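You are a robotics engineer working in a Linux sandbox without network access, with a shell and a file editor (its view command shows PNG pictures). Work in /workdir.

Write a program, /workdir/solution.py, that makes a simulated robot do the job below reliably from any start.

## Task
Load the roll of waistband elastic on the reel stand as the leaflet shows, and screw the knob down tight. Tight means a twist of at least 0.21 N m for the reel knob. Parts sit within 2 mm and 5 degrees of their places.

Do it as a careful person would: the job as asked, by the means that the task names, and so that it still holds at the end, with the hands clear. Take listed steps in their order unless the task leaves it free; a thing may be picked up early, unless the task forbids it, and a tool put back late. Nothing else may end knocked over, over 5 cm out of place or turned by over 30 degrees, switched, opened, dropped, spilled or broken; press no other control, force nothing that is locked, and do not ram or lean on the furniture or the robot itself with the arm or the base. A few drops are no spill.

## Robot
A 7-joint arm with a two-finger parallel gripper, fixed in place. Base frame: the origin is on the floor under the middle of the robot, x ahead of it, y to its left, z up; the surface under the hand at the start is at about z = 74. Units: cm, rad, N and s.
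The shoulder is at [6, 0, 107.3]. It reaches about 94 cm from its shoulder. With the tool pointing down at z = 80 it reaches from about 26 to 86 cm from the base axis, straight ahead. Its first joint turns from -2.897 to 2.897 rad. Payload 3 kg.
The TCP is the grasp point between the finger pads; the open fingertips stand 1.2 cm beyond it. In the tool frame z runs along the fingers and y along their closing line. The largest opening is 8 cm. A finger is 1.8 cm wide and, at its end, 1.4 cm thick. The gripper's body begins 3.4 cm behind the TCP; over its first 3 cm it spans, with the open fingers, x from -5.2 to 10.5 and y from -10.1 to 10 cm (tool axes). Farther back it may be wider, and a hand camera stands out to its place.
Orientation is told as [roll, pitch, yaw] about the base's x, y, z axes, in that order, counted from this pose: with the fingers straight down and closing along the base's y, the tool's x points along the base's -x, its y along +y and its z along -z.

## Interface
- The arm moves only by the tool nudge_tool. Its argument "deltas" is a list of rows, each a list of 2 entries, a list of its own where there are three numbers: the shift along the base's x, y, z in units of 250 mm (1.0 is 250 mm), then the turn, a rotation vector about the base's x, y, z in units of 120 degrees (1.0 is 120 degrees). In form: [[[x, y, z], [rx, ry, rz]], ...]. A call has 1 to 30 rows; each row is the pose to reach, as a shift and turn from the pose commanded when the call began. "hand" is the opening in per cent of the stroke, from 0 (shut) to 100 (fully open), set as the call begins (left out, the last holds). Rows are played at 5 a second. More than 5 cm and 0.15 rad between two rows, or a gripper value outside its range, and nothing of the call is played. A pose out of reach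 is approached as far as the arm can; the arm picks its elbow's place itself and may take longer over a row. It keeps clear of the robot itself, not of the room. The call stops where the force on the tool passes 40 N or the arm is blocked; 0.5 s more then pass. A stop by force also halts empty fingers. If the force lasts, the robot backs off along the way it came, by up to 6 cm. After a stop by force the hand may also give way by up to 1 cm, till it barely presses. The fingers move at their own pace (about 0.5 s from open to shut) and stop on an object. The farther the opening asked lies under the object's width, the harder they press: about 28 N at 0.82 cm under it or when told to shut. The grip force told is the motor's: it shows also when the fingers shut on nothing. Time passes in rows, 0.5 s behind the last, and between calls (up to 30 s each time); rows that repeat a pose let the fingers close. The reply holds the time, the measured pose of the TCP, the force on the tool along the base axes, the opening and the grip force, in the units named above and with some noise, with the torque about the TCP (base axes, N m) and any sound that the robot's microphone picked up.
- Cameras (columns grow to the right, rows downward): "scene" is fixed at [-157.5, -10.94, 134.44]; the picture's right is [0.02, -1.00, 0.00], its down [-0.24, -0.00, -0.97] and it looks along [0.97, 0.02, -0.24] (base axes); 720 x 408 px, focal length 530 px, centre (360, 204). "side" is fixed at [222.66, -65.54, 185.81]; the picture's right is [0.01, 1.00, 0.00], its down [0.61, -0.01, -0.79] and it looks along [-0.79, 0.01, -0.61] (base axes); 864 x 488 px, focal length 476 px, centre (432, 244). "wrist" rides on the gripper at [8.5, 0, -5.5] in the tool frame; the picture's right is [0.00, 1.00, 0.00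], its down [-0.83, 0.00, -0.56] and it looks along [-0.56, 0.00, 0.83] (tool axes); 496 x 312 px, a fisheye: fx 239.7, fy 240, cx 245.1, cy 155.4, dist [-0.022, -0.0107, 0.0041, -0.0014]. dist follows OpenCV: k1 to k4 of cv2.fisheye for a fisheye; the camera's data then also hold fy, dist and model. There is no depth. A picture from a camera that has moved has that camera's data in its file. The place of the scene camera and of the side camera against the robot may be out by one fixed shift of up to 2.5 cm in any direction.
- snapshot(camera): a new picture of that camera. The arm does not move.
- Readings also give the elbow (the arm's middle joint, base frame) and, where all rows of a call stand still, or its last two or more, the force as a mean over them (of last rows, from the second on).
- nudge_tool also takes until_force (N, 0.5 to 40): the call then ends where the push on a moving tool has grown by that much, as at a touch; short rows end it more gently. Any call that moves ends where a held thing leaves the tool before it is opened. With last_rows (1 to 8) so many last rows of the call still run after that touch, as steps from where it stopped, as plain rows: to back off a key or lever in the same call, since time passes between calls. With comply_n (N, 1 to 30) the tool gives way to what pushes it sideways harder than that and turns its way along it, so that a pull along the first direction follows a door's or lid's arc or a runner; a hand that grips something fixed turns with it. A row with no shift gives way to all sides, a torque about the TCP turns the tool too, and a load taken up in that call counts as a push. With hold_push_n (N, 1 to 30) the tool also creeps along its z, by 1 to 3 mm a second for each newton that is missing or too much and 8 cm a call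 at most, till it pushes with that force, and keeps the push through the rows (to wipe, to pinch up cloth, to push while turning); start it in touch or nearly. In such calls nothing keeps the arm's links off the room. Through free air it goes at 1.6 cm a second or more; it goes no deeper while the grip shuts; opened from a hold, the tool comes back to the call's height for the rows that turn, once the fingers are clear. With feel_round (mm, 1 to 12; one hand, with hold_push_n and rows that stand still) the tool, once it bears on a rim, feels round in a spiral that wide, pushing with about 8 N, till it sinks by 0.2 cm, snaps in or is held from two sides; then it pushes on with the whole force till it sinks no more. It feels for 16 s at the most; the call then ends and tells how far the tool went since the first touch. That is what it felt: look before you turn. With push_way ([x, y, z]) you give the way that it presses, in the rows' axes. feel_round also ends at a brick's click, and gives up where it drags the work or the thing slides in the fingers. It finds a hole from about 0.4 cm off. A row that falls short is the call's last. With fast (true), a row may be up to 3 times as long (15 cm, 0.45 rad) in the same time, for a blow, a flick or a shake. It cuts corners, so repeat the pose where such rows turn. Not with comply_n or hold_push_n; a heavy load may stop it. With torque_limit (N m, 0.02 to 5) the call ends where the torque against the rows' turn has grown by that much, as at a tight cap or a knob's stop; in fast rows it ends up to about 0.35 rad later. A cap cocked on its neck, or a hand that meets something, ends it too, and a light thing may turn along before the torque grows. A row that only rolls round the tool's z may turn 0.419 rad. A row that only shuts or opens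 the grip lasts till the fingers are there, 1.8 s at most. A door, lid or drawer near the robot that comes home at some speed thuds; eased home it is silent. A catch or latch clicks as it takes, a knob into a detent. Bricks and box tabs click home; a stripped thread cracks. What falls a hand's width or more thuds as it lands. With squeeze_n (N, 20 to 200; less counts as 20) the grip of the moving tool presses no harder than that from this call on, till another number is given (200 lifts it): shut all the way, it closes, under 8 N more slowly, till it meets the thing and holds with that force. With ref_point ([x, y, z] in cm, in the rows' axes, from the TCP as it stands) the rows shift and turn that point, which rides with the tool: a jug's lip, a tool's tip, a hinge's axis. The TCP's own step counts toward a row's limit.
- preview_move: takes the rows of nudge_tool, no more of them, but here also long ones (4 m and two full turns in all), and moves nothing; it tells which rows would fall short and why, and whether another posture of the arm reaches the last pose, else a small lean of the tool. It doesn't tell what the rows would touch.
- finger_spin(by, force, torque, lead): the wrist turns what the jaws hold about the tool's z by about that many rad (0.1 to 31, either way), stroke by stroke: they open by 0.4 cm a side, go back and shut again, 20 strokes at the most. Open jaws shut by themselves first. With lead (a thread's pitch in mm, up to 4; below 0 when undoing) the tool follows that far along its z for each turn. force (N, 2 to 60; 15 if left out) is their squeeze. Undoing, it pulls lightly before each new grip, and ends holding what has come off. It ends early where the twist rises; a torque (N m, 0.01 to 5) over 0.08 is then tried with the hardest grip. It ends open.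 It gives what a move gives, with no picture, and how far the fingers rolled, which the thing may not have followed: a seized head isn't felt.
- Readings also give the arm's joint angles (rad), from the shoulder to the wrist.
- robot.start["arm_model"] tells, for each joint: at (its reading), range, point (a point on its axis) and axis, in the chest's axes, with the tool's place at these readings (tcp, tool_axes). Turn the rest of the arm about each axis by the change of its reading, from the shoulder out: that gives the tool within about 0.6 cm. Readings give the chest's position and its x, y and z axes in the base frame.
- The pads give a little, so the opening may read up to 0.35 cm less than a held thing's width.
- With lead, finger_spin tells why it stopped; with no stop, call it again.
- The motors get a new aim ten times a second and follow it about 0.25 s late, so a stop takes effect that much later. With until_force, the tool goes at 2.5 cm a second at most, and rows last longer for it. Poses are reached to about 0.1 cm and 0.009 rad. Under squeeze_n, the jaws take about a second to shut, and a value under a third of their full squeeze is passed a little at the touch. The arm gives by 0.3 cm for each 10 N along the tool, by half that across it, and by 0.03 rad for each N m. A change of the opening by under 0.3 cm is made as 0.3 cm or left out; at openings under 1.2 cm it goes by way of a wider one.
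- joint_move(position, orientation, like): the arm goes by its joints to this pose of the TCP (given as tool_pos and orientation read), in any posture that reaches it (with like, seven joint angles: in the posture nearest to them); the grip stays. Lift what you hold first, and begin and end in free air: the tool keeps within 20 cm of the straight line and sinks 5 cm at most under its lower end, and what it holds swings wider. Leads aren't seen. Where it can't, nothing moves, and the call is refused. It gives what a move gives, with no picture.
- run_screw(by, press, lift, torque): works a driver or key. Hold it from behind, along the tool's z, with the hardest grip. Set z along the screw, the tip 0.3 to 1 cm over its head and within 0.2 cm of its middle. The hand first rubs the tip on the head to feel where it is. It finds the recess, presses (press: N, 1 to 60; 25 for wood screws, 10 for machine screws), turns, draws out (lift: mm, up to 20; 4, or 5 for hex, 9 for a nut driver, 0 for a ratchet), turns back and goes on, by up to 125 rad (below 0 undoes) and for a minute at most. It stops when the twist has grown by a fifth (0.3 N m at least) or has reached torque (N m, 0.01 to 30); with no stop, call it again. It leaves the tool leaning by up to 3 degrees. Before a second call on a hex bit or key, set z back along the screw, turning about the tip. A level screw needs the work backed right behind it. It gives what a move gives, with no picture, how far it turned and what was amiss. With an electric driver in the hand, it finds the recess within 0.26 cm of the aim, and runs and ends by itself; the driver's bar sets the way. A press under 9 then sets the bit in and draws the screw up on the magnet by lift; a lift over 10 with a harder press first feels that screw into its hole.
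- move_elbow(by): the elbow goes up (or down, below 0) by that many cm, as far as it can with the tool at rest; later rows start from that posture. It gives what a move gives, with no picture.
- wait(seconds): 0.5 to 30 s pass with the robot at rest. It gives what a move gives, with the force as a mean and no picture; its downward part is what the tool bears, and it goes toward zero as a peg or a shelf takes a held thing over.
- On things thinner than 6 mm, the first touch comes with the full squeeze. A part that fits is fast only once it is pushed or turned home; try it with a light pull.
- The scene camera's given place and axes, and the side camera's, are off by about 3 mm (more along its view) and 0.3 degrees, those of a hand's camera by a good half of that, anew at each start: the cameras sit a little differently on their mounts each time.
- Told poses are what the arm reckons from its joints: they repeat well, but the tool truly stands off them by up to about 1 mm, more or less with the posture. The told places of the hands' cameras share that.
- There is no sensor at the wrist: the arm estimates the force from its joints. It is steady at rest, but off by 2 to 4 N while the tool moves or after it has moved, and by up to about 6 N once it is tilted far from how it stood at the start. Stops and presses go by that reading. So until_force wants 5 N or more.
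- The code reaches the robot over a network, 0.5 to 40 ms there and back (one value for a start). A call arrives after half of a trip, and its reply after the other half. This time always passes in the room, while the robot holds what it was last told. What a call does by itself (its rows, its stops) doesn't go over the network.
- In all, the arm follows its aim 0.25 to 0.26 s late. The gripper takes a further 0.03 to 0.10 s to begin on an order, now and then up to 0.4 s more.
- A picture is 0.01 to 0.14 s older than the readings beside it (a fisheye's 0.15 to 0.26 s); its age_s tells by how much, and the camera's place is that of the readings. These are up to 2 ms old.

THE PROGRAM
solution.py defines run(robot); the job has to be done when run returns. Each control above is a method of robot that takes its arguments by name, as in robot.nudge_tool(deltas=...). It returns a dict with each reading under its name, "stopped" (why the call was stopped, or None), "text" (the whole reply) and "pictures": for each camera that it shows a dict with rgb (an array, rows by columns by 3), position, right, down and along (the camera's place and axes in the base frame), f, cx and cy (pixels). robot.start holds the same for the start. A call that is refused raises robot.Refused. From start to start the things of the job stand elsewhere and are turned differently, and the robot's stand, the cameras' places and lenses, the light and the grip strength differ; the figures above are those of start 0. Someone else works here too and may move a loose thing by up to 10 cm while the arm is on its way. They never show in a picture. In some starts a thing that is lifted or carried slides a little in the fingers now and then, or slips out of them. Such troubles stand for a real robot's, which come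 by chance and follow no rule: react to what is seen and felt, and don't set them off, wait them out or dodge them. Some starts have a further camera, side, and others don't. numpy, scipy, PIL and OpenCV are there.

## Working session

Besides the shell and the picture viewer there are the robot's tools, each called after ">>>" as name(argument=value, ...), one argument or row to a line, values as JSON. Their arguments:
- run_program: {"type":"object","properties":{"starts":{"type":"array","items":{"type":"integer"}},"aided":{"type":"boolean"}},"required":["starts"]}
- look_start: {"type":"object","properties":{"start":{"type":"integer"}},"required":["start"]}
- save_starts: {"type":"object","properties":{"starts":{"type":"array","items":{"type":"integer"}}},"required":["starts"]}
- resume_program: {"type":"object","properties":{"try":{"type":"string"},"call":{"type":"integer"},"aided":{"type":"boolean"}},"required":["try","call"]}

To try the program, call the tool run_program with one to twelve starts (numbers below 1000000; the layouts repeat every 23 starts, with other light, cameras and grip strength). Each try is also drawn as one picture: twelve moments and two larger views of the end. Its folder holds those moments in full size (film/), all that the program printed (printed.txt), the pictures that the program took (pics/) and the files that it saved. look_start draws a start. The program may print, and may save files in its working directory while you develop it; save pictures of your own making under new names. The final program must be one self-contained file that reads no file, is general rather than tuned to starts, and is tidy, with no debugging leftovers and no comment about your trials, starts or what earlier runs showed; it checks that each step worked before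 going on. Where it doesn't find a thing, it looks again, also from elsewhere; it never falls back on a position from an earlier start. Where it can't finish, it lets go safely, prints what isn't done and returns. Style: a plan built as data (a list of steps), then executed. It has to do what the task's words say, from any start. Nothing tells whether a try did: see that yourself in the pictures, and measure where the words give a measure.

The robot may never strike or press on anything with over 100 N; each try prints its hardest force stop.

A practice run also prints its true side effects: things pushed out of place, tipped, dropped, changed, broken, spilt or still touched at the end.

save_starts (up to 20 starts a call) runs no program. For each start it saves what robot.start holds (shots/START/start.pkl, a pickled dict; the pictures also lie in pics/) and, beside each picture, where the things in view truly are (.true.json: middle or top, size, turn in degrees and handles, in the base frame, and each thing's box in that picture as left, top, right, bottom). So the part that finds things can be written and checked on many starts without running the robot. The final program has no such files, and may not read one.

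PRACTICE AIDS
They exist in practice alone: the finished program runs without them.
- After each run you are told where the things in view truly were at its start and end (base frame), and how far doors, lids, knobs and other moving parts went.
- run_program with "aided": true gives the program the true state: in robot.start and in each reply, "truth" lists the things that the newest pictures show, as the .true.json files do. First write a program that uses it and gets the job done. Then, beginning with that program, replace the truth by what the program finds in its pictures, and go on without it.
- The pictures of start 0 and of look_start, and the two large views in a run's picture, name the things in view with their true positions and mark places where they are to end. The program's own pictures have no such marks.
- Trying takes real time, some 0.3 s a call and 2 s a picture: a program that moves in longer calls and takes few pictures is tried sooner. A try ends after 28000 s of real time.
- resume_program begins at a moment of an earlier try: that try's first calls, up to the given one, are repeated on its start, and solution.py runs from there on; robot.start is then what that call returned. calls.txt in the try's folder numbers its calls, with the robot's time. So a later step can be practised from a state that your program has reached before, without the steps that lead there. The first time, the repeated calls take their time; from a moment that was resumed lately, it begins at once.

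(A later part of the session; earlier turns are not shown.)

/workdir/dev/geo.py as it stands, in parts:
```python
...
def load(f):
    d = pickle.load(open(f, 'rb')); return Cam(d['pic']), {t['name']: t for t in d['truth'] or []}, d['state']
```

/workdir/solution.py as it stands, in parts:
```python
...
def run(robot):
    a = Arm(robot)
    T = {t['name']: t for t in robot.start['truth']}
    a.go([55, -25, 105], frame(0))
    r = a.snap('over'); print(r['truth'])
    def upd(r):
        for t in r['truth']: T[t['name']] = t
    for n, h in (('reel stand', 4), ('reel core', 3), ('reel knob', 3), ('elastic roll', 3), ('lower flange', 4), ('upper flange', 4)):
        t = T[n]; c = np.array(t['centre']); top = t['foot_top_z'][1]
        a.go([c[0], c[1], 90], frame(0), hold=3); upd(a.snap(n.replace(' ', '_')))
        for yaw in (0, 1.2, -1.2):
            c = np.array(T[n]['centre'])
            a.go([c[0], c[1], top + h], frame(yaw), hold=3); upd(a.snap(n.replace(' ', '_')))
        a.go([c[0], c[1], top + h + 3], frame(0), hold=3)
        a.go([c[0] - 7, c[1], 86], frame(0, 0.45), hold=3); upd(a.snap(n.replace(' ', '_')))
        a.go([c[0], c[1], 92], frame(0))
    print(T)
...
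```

View /tmp/a.png

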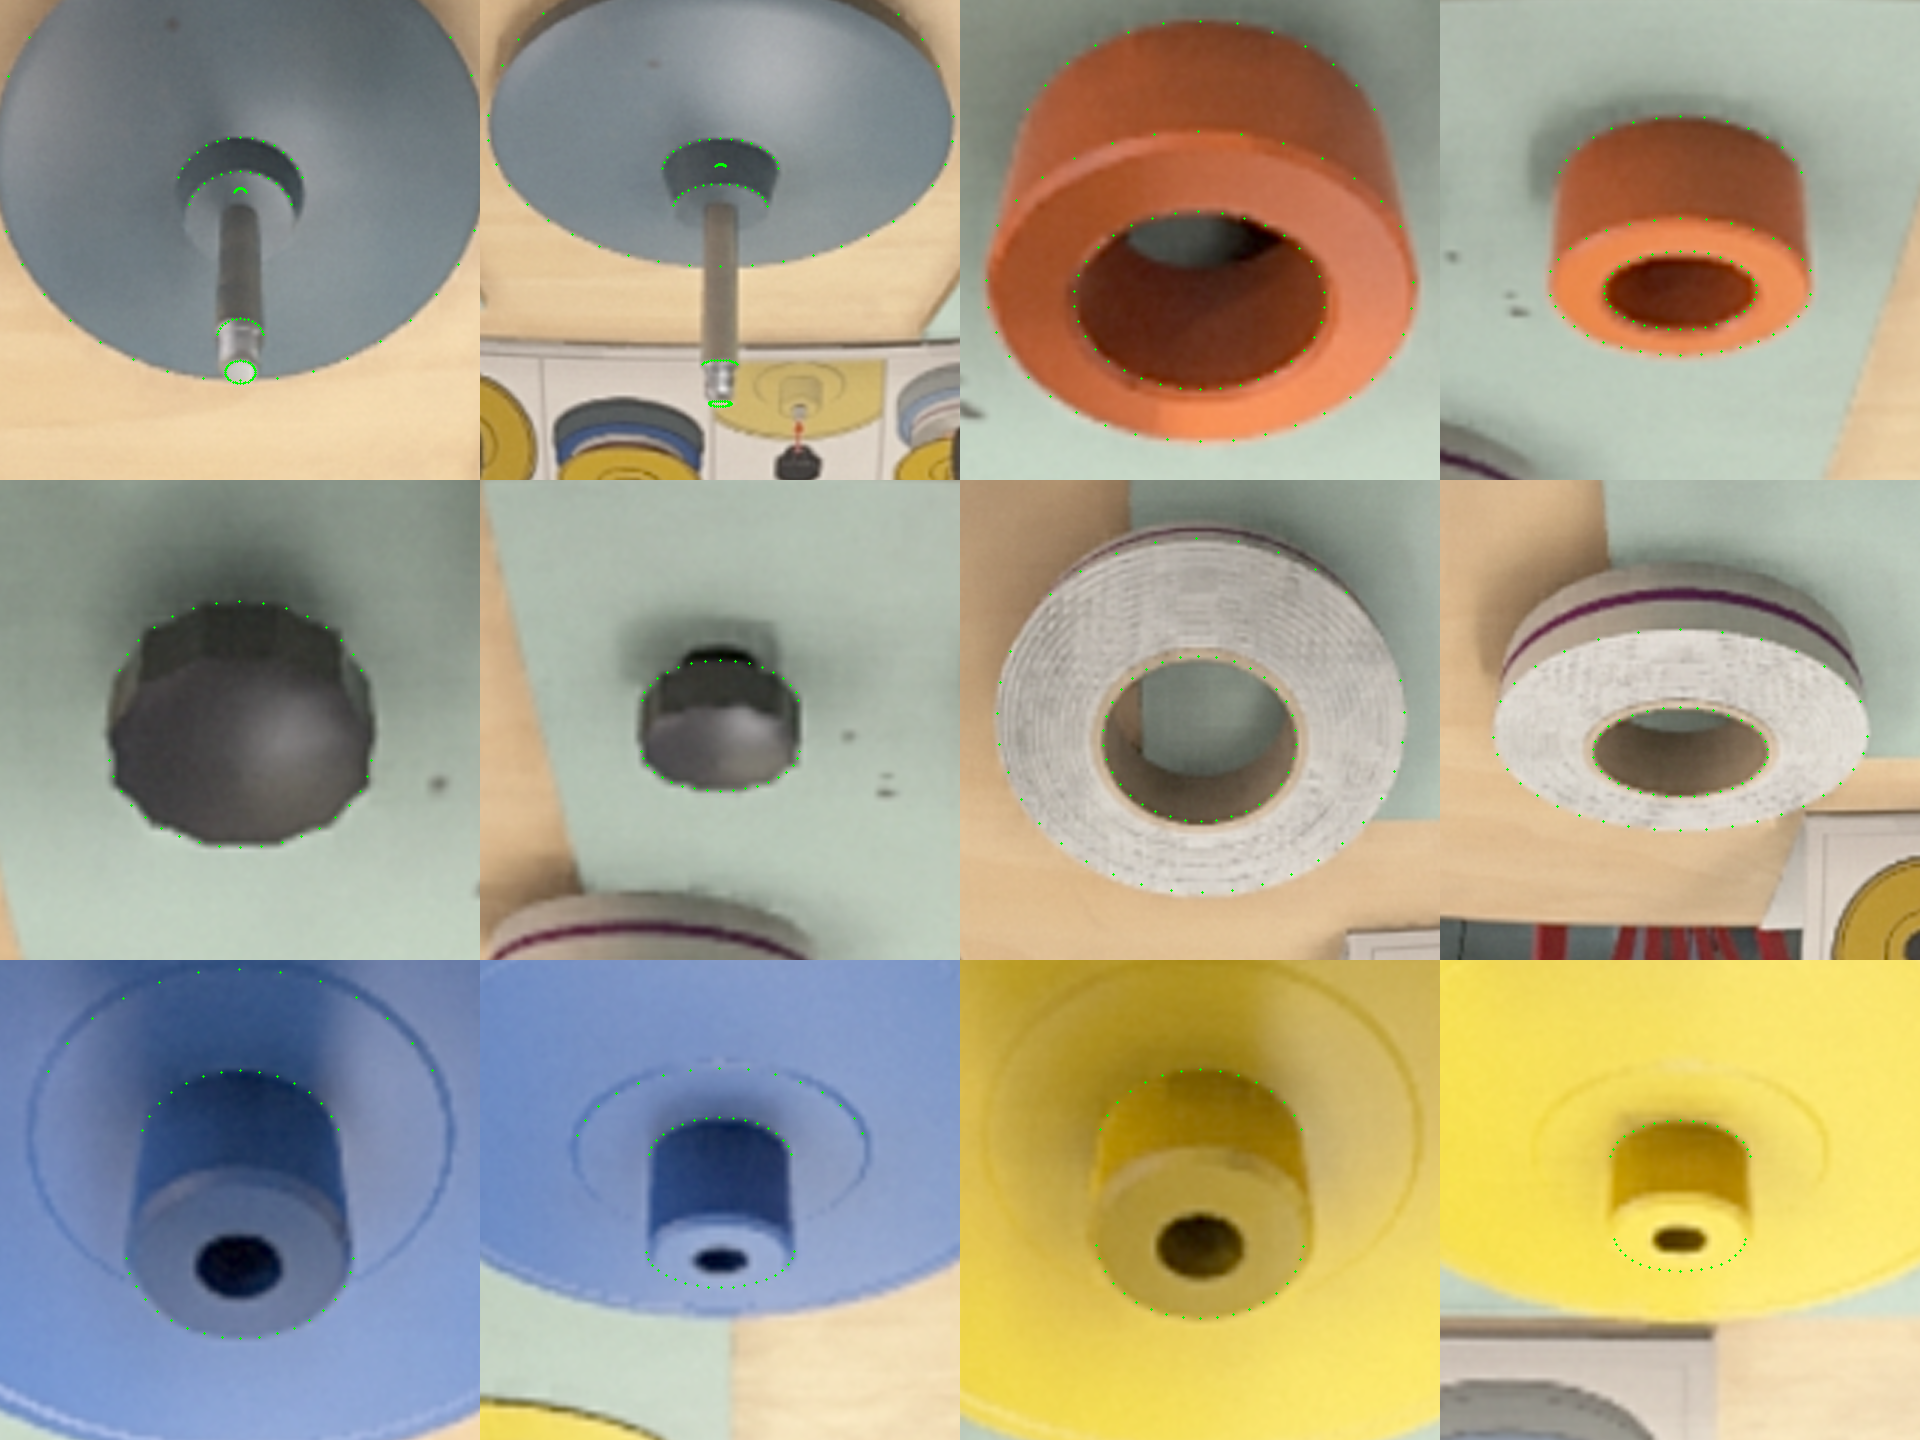

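```bash
cd /workdir; grep '^go' runs/005_start20/printed.txt | sed -n 1,44p | cut -c1-220; python3 - <<'EOF'
import pickle, numpy as np
d=pickle.load(open('/workdir/shots/20/start.pkl','rb')); m=d['arm_model']
P=np.array(m['point']);A=np.array(m['axis']);t=np.array(m['tcp'])
print(np.linalg.norm(P[3]-P[1]),np.linalg.norm(P[4]-P[3]),np.linalg.norm(P[6]-P[5]),np.linalg.norm(t-P[6]), t-P[5])
EOF
```

```text
go [ 55 -25 105] -> [55.04, -25.0, 105.0] [0.001, 0.002, 0.0] F [-2.2, 1.8, 2.3] gap 8.0 0.0 stop None q [-0.061, 0.033, -0.414, 2.087, 0.016, 1.026, -0.483] t 1.3
go [ 60.3 -24.1  90. ] -> [60.25, -24.12, 89.98] [0.0, 0.0, 0.0] F [-1.3, 0.2, 1.2] gap 8.0 0.1 stop None q [-0.087, 0.384, -0.34, 2.051, 0.187, 0.737, -0.545] t 3.3
go [ 60.3 -24.1  86.8] -> [60.32, -24.1, 86.79] [0.0, 0.0, 0.0] F [-1.3, 0.4, 0.8] gap 8.0 0.1 stop None q [-0.103, 0.445, -0.319, 2.053, 0.218, 0.675, -0.565] t 4.6
go [ 60.3 -24.1  86.8] -> [60.25, -24.12, 86.85] [-0.003, 0.0, 1.199] F [-1.2, 1.1, 1.8] gap 8.0 0.0 stop None q [-0.321, 0.422, -0.099, 2.059, 0.068, 0.658, -1.665] t 7.7
go [ 60.3 -24.1  86.8] -> [60.31, -24.11, 86.78] [0.006, -0.002, -1.196] F [-0.6, 0.6, 1.1] gap 8.0 0.1 stop None q [0.096, 0.487, -0.525, 2.047, 0.379, 0.695, 0.524] t 12.9
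go [ 60.3 -24.1  89.8] -> [60.32, -24.09, 89.75] [-0.003, -0.002, -0.002] F [0.6, -0.2, 0.1] gap 8.0 0.1 stop None q [-0.091, 0.387, -0.335, 2.051, 0.185, 0.73, -0.541] t 16.0
go [ 53.3 -24.1  86. ] -> [53.29, -24.09, 86.05] [-0.002, -0.447, 0.002] F [-1.2, 1.3, 1.3] gap 8.0 0.1 stop None q [-0.571, 0.286, 0.195, 2.4, 1.189, 0.12, -1.559] t 18.0
go [ 60.3 -24.1  92. ] -> [60.33, -24.07, 91.99] [-0.004, 0.0, -0.003] F [-1.5, 0.3, 2.1] gap 8.0 0.0 stop None q [-0.129, 0.342, -0.298, 2.044, 0.136, 0.773, -0.504] t 19.4
go [ 53.5 -41.   90. ] -> [53.47, -41.03, 90.01] [0.007, -0.002, 0.0] F [0.6, 1.4, -0.2] gap 8.0 0.0 stop None q [-0.372, 0.478, -0.368, 1.908, 0.241, 0.803, -0.871] t 21.5
go [ 53.5 -41.   80.3] -> [53.48, -40.97, 80.26] [-0.003, 0.0, 0.0] F [-0.9, -1.2, 0.5] gap 8.0 0.0 stop None q [-0.415, 0.661, -0.302, 1.899, 0.311, 0.625, -0.913] t 23.2
go [ 53.5 -41.   80.3] -> [53.54, -41.04, 80.33] [0.0, 0.005, 1.196] F [-1.2, -0.2, 0.9] gap 8.0 0.0 stop None q [-0.627, 0.635, -0.086, 1.902, 0.079, 0.606, -1.957] t 26.6
go [ 53.5 -41.   80.3] -> [53.54, -40.97, 80.29] [0.0, -0.002, -1.198] F [-0.8, -0.4, 1.6] gap 8.0 0.0 stop None q [-0.206, 0.724, -0.524, 1.88, 0.553, 0.684, 0.136] t 31.7
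go [ 53.5 -41.   83.3] -> [53.49, -41.0, 83.29] [-0.004, 0.0, 0.0] F [-0.6, -0.1, 1.1] gap 8.0 0.0 stop None q [-0.398, 0.6, -0.326, 1.909, 0.288, 0.674, -0.897] t 34.9
go [ 46.5 -41.   86. ] -> [46.5, -41.01, 86.05] [0.003, -0.452, 0.002] F [-0.5, 0.8, 1.2] gap 8.0 0.1 stop None q [-0.85, 0.365, 0.066, 2.241, 0.967, 0.361, -1.679] t 36.8
go [ 53.5 -41.   92. ] -> [53.43, -41.05, 91.98] [-0.004, 0.002, -0.004] F [-1.9, 0.6, -1.7] gap 8.0 0.0 stop None q [-0.452, 0.429, -0.279, 1.908, 0.154, 0.824, -0.808] t 38.1
go [ 53.5 -49.   90. ] -> [53.56, -48.9, 89.96] [0.005, 0.0, 0.009] F [-0.4, -0.7, 1.1] gap 8.0 0.0 stop None q [-0.572, 0.616, -0.267, 1.658, 0.201, 0.897, -0.927] t 39.8
go [ 53.5 -49.   79.9] -> [53.5, -49.01, 79.91] [-0.002, 0.0, -0.002] F [-1.3, -1.1, 1.9] gap 8.0 0.1 stop None q [-0.579, 0.794, -0.251, 1.646, 0.265, 0.735, -0.955] t 41.5
go [ 53.5 -49.   79.9] -> [53.54, -49.02, 79.93] [0.002, -0.002, 1.196] F [-0.2, -0.1, 0.8] gap 8.0 0.0 stop None q [-0.789, 0.775, -0.014, 1.646, 0.016, 0.723, -2.005] t 44.9
go [ 53.5 -49.   79.9] -> [53.46, -49.0, 79.9] [0.002, 0.002, -1.201] F [0.8, 0.5, 0.3] gap 8.0 0.1 stop None q [-0.405, 0.845, -0.459, 1.63, 0.494, 0.784, 0.115] t 50.0
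go [ 53.5 -49.   82.9] -> [53.49, -49.0, 82.89] [-0.001, -0.005, 0.002] F [-0.4, 0.3, 0.9] gap 8.0 0.0 stop None q [-0.583, 0.735, -0.25, 1.663, 0.244, 0.77, -0.949] t 53.3
go [ 46.5 -49.   86. ] -> [46.51, -49.05, 86.02] [0.0, -0.447, 0.003] F [-1.7, 0.4, -0.3] gap 8.0 0.0 stop None q [-0.962, 0.494, 0.065, 2.028, 0.782, 0.457, -1.593] t 55.3
go [ 53.5 -49.   92. ] -> [53.53, -48.99, 91.94] [-0.005, 0.0, -0.002] F [-1.1, -0.2, 0.8] gap 8.0 0.0 stop None q [-0.585, 0.581, -0.251, 1.66, 0.168, 0.92, -0.897] t 56.7
go [ 69.5 -51.2  90. ] -> [68.44, -50.94, 90.13] [0.0, -0.002, -0.004] F [-1.2, 0.7, 0.1] gap 8.0 0.0 stop None q [-0.623, 1.215, -0.183, 0.572, 0.178, 1.361, -0.723] t 58.5
go [ 69.5 -51.2  80.3] -> [68.65, -50.92, 86.92] [0.0, -0.003, -0.002] F [-0.2, 0.6, 1.7] gap 8.0 0.0 stop None q [-0.656, 1.361, -0.115, 0.379, 0.117, 1.401, -0.698] t 59.6
go [ 69.5 -51.2  80.3] -> [68.67, -50.87, 84.81] [0.0, -0.002, 0.384] F [-1.2, -1.1, 0.9] gap 8.0 0.0 stop None q [-0.667, 1.339, -0.056, 0.471, 0.058, 1.332, -1.077] t 61.0
go [ 69.5 -51.2  80.3] -> [68.75, -50.78, 83.78] [-0.002, -0.003, 0.045] F [0.5, 0.6, 1.1] gap 8.0 0.0 stop None q [-0.661, 1.37, -0.073, 0.44, 0.075, 1.33, -0.738] t 62.3
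go [ 69.5 -51.2  83.3] -> [68.75, -50.79, 83.79] [-0.002, -0.004, 0.037] F [0.7, 0.9, 0.5] gap 8.0 0.1 stop None q [-0.661, 1.37, -0.075, 0.44, 0.077, 1.33, -0.731] t 63.0
go [ 62.5 -51.2  86. ] -> [62.47, -51.22, 85.93] [0.002, -0.447, 0.004] F [-1.9, 0.6, 1.2] gap 8.0 0.2 stop None q [-0.988, 0.815, 0.269, 1.545, 0.272, 0.51, -1.052] t 65.3
go [ 69.5 -51.2  92. ] -> [68.92, -51.27, 91.66] [-0.004, -0.035, 0.0] F [-0.3, 0.9, -0.1] gap 8.0 0.0 stop None q [-0.695, 1.222, 0.021, 0.518, 0.0, 1.374, -0.688] t 67.4
go [50.5  3.7 90. ] -> [50.48, 3.8, 89.93] [0.002, -0.004, 0.0] F [-1.2, -1.0, -0.1] gap 8.0 0.1 stop None q [-0.175, 0.007, 0.258, 2.578, 0.0, 0.553, 0.084] t 72.0
go [50.5  3.7 81.4] -> [50.53, 3.72, 81.41] [0.0, 0.003, 0.0] F [0.5, -0.8, 1.0] gap 8.0 0.0 stop None q [-0.145, 0.257, 0.201, 2.562, -0.155, 0.335, 0.195] t 73.8
go [50.5  3.7 81.4] -> [50.47, 3.64, 81.41] [0.003, -0.002, 1.197] F [-1.4, 0.9, -0.9] gap 8.0 0.1 stop None q [-0.38, 0.278, 0.405, 2.559, -0.316, 0.346, -0.89] t 77.1
go [50.5  3.7 81.4] -> [50.56, 3.81, 81.39] [-0.003, 0.007, -1.196] F [-1.1, -0.2, 0.8] gap 8.0 0.1 stop None q [0.073, 0.253, 0.01, 2.562, 0.009, 0.332, 1.271] t 83.0
go [50.5  3.7 84.4] -> [50.48, 3.64, 84.38] [-0.005, -0.004, -0.002] F [0.7, 0.8, -0.3] gap 8.0 0.1 stop None q [-0.117, 0.162, 0.185, 2.58, -0.089, 0.4, 0.152] t 86.1
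go [43.5  3.7 86. ] -> [43.46, 3.75, 85.96] [0.005, -0.45, -0.002] F [-1.8, -0.5, 1.8] gap 8.0 0.1 stop None q [1.871, 0.489, -1.408, 2.766, 2.023, 0.271, -1.403] t 90.5
go [50.5  3.7 92. ] -> [50.55, 3.65, 92.02] [0.002, 0.002, -0.003] F [0.4, 0.1, 0.2] gap 8.0 0.0 stop None q [1.733, 0.562, -1.611, 2.51, 0.801, 0.84, -0.485] t 92.1
go [70.5 -4.5 90. ] -> [70.43, -4.5, 90.0] [-0.002, -0.003, 0.004] F [-0.5, 0.0, -1.0] gap 8.0 0.0 stop None q [0.808, 0.833, -1.04, 1.787, 0.836, 1.031, -0.564] t 94.4
go [70.5 -4.5 80.9] -> [70.6, -4.5, 80.89] [-0.002, 0.0, 0.003] F [-1.4, 0.8, 0.1] gap 8.0 0.1 stop None q [0.723, 0.976, -0.911, 1.754, 0.958, 0.925, -0.614] t 96.1
go [70.5 -4.5 80.9] -> [70.45, -4.5, 80.89] [-0.002, 0.003, 1.197] F [-0.1, 0.4, 0.0] gap 8.0 0.1 stop None q [0.613, 0.866, -0.757, 1.778, 0.785, 0.827, -1.73] t 99.3
go [70.5 -4.5 80.9] -> [70.51, -4.5, 80.86] [0.005, -0.005, -1.197] F [-0.9, -0.6, 0.7] gap 8.0 0.1 stop None q [0.808, 1.077, -1.033, 1.751, 1.101, 1.007, 0.529] t 104.4
go [70.5 -4.5 83.9] -> [70.49, -4.52, 83.94] [-0.002, 0.0, -0.002] F [-0.2, -0.4, 0.6] gap 8.0 0.0 stop None q [0.756, 0.929, -0.96, 1.773, 0.922, 0.962, -0.595] t 107.5
go [63.5 -4.5 86. ] -> [63.5, -4.44, 85.99] [0.0, -0.449, 0.002] F [-0.7, -0.2, 2.3] gap 8.0 0.1 stop None q [0.883, 0.595, -0.853, 2.231, 1.52, 0.34, -1.213] t 109.5
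go [70.5 -4.5 92. ] -> [70.5, -4.55, 92.0] [-0.004, 0.005, -0.007] F [-2.1, -0.6, 0.7] gap 8.0 0.0 stop None q [0.801, 0.787, -1.038, 1.775, 0.773, 1.056, -0.52] t 110.8
go [ 58. -25.  90.] -> [57.95, -25.05, 89.98] [0.005, -0.004, 0.0] F [1.2, 1.7, 1.2] gap 8.0 0.0 stop None q [0.604, 0.679, -1.119, 2.066, 0.801, 0.915, -0.972] t 112.8
32.66351022165254 39.28150837226086 13.856525538532376 10.0 [  8.27  -3.02 -20.7 ]
```

```bash
cd /workdir; cat > dev/base.py <<'EOF'
import numpy as np, pickle
from scipy.spatial.transform import Rotation as Rot
R0 = np.diag([-1., 1., -1.])
def pose_of(r):
    return np.array(r['tool_pos'], float), Rot.from_euler('xyz', r['orientation']).as_matrix() @ R0
def frame(yaw, lean=0.0, side=0.0):
    return (Rot.from_euler('z', yaw) * Rot.from_euler('y', -lean) * Rot.from_euler('x', side)).as_matrix() @ R0
class Arm:
    def __init__(s, robot):
        s.robot = robot; s.r = robot.start; s.n = 0; s.sync(); s.T = {}; s.upd(robot.start)
    def upd(s, r):
        for t in r.get('truth') or []: s.T[t['name']] = t
    def sync(s): s.p, s.R = pose_of(s.r)
    def rows(s, p, R, step=4.0, turn=0.12):
        d = np.array(p, float) - s.p
        w = Rot.from_matrix(R @ s.R.T).as_rotvec()
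        n = int(max(1, np.ceil(np.linalg.norm(d) / step), np.ceil(np.linalg.norm(w) / turn)))
        return [(d * k / n, w * k / n) for k in range(1, n + 1)]
    def go(s, p, R=None, step=4.0, hold=0, **kw):
        R = s.R if R is None else R
        while True:
            rows = s.rows(p, R, step)
            last = len(rows) + hold <= 30
            rows = rows + [rows[-1]] * hold if last else rows[:26]
            s.r = s.robot.nudge_tool(deltas=[[list(d / 25), list(w / np.radians(120))] for d, w in rows], **kw)
            s.p = s.p + rows[-1][0]; s.R = Rot.from_rotvec(rows[-1][1]).as_matrix() @ s.R
            if s.r['stopped'] or np.linalg.norm(s.p - s.r['tool_pos']) > 0.4 or 'hold_push_n' in kw: s.sync(); break
            if last: break
        s.show('go %s %s' % (np.round(p, 2), kw))
        return s.r
    def show(s, tag):
        s.upd(s.r)
        known = ('stopped', 'text', 'clock', 'tool_pos', 'orientation', 'force', 'torque', 'finger_gap', 'grasp_force', 'joint angles', 'elbow', "joints allow a turn about the tool's z of", 'chest position', 'chest axes', 'truth', 'pictures', 'mean force')
        print(tag, '->', s.r['tool_pos'], s.r['orientation'], 'F', s.r['force'], 'M', s.r['torque'], 'gap', s.r['finger_gap'], s.r['grasp_force'], 'stop', s.r['stopped'], 't', s.r['clock'], {k: v for k, v in s.r.items() if k not in known})
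    def hand(s, cm, n=4, **kw):
        return s.go(s.p, hold=n - 1, hand=cm / 8 * 100, **kw)
    def snap(s, tag='', cam='wrist'):
        r = s.robot.snapshot(camera=cam); s.upd(r)
        pickle.dump(dict(pic=r['pictures'][cam], truth=r.get('truth'), state={k: v for k, v in s.r.items() if k not in ('pictures',)}), open('snap_%03d_%s.pkl' % (s.n, tag), 'wb'))
        s.n += 1
        return r
    def tell(s, *names):
        for n in names: t = s.T[n]; print('   ', n, t['centre'], 'yaw', t['yaw'], 'tilt', t['tilt'], t['foot_top_z'])
EOF
cat dev/base.py > solution.py; cat >> solution.py <<'EOF'
def run(robot):
    a = Arm(robot); T = a.T
    a.go([55, -25, 100], frame(0)); a.snap('over')
    def az(c): return np.arctan2(c[1], c[0] - 6)
    def pick(n, dz, gap, off=0, yaw=0):
        c = np.array(T[n]['centre']); top = T[n]['foot_top_z'][1]; A = az(c)
        g = c[:2] - off * np.array([np.cos(A), np.sin(A)])
        a.go([*g, 88], frame(A + yaw), hand=gap / 8 * 100)
        a.go([*g, top + 3], hold=2); a.snap('pre')
        a.go([*g, top + dz], step=0.6, until_force=8)
        a.hand(0, 6); a.snap('grip'); a.tell(n)
        a.go([*g, top + dz + 2], step=1)
        a.go([*g, 88], hold=2); a.snap('held'); a.tell(n)
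    def put(n, z0, z1, gap, off=0, yaw=0):
        c = np.array(T['reel stand']['centre']); A = az(c)
        g = c[:2] - off * np.array([np.cos(A), np.sin(A)])
        a.go([*g, 88], frame(A + yaw), hold=2); a.snap('above'); a.tell(n, 'reel stand')
        a.go([*g, z0], step=1, hold=2, until_force=8); a.snap('near'); a.tell(n, 'reel stand')
        a.go([*g, z1], step=0.3, until_force=8); a.snap('down'); a.tell(n, 'reel stand')
        a.hand(gap, 6); a.snap('open'); a.tell(n, 'reel stand')
        a.go([*g, 88], step=1.5, hold=2); a.snap('done'); a.tell(n, 'reel stand')
    pick('lower flange', 0.1, 6); put('lower flange', 86, 79.6, 5)
    pick('reel core', -0.1, 7.5); put('reel core', 82.5, 79.6, 7)
    pick('elastic roll', 0.2, 4.6, 4.0, -np.pi / 2); put('elastic roll', 83, 80.9, 3.6, 4.0, -np.pi / 2)
    pick('upper flange', 0.0, 6); put('upper flange', 85.4, 81.8, 5)
    pick('reel knob', -0.1, 6)
    c = np.array(T['reel stand']['centre']); A = az(c); g = c[:2]
    a.go([*g, 88], frame(A), hold=2); a.snap('above')
    a.go([*g, 85.3], step=1, hold=2); a.snap('near'); a.tell('reel knob', 'reel stand')
    a.go([*g, 83.7], step=0.15, until_force=6); a.snap('down'); a.tell('reel knob', 'reel stand')
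    a.r = robot.finger_spin(by=31, force=15, torque=0.26, lead=1.25); a.sync(); a.show('spin'); a.snap('spun'); a.tell('reel knob', 'reel stand'); print(a.r['text'])
    a.go([*g, 90], hold=2); a.snap('end'); a.tell(*T)
EOF
```

```text
(no output)
```

>>> run_program(
  starts=[20],
  aided=true,
)

```text
start 20: the program ran to its end; ended at 166 s after 97 calls; force stops 0; side effects: none; picture: runs/006_start20/film.png
truly, at the start (base frame, cm): reel stand middle [60.3, -24.1, 78.4], turned -83.0 degrees; lower flange middle [50.5, 3.7, 76.1], turned -19.0 degrees; reel core middle [53.5, -41.0, 76.0], turned -90.0 degrees; elastic roll middle [69.5, -51.2, 76.0], turned -175.0 degrees; upper flange middle [70.5, -4.5, 75.8], turned -90.0 degrees; reel knob middle [53.5, -49.0, 75.8], turned -90.0 degrees; flange board middle [62.5, -4.5, 74.4], turned -90.0 degrees
truly, at the end (base frame, cm): reel stand middle [60.3, -24.1, 78.4], turned -83.0 degrees; lower flange middle [60.3, -24.1, 78.3], turned -46.0 degrees; reel core middle [60.3, -24.1, 78.5], turned -72.0 degrees; elastic roll middle [60.2, -24.2, 78.5], turned -161.0 degrees; upper flange middle [64.9, -6.0, 75.8], turned -91.0 degrees; reel knob middle [60.3, -24.1, 83.3], turned -20.0 degrees; flange board middle [62.5, -4.5, 74.4], turned -90.0 degrees; elastic board middle [61.0, -44.5, 74.4], turned -90.0 degrees; leaflet middle [89.5, -24.5, 87.3], turned -90.0 degrees
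    reel knob [60.2, -24.2, 84.3] yaw -69.0 tilt 0 [83.3, 85.4]
    reel stand [60.3, -24.1, 78.4] yaw -83.0 tilt 0 [74.0, 82.8]
go [ 60.3 -24.1  83.7] {'until_force': 6} -> [60.35, -24.06, 84.74] [0.004, -0.005, -0.421] F [1.1, 3.5, 2.4] M [0.0, 0.13, -0.07] gap 3.04 28.4 stop stopped in row 5: the force on the tool changed by as much as was asked; the commanded pose now lies on the row's line, as far along as the tool got t 103.0 {'stopped in row 5': "the force on the tool changed by as much as was asked; the commanded pose now lies on the row's line, as far along as the tool got"}
    reel knob [60.3, -24.1, 83.7] yaw -69.0 tilt 0 [82.6, 84.7]
    reel stand [60.3, -24.1, 78.4] yaw -83.0 tilt 0 [74.0, 82.8]
spin -> [60.34, -24.05, 84.28] [0.0, -0.002, -2.7] F [0.3, -0.9, 1.4] M [0.23, 0.2, -0.04] gap 4.77 0.1 stop None t 165.1 {'fingers rolled': 17.977, 'strokes': 7}
    reel knob [60.3, -24.1, 83.3] yaw -20.0 tilt 0 [82.3, 84.4]
    reel stand [60.3, -24.1, 78.4] yaw -83.0 tilt 0 [74.0, 82.8]
clock: 165.1
tool_pos: [60.34, -24.05, 84.28]
orientation: [0.0, -0.002, -2.7]
force: [0.3, -0.9, 1.4]
mean force: [0.22, -0.7, 1.46]
torque: [0.23, 0.2, -0.04]
finger_gap: 4.77
grasp_force: 0.1
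joint angles: [0.171, 0.572, -0.595, 2.03, 0.497, 0.686, 1.955]
elbow: [29.32, -0.7, 130.2]
chest position: [0.02, -0.01, 107.3]
chest axes: [[1.0, 0.0, 0.0], [0.0, 1.0, 0.0], [0.0, 0.0, 1.0]]
fingers rolled: 17.977
strokes: 7
go [ 60.3 -24.1  90. ] {} -> [60.33, -24.1, 90.02] [0.0, -0.002, -2.7] F [-0.8, -0.7, -0.2] M [0.1, 0.1, 0.02] gap 4.77 0.2 stop None t 166.4 {}
    reel stand [60.3, -24.1, 78.4] yaw -83.0 tilt 0 [74.0, 82.8]
    lower flange [60.3, -24.1, 78.3] yaw -46.0 tilt 0 [77.0, 79.6]
    reel core [60.3, -24.1, 78.5] yaw -72.0 tilt 0 [77.3, 79.8]
    elastic roll [60.2, -24.2, 78.5] yaw -161.0 tilt 0 [77.3, 79.8]
    upper flange [64.9, -6.0, 75.8] yaw -91.0 tilt 0 [74.8, 76.9]
    reel knob [60.3, -24.1, 83.3] yaw -20.0 tilt 0 [82.3, 84.4]
    flange board [62.5, -4.5, 74.4] yaw -90.0 tilt 0 [74.0, 74.8]
    elastic board [61.0, -44.5, 74.4] yaw -90.0 tilt 0 [74.0, 74.8]
    leaflet [89.5, -24.5, 87.3] yaw -90.0 tilt 0 [74.0, 100.5]
    spindle board [49.0, 4.5, 36.0] yaw -90.0 tilt 0 [34.5, 37.5]
    cone dish [38.0, 9.0, 35.7] yaw -90.0 tilt 0 [35.3, 36.2]
    overlock cone [44.5, -55.5, 40.3] yaw -90.0 tilt 0 [35.3, 45.3]
    cone board [49.0, -54.0, 36.3] yaw -90.0 tilt 0 [34.5, 38.1]
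    thread guide bar [49.0, -63.0, 35.9] yaw 0.0 tilt 0 [35.3, 36.5]
```

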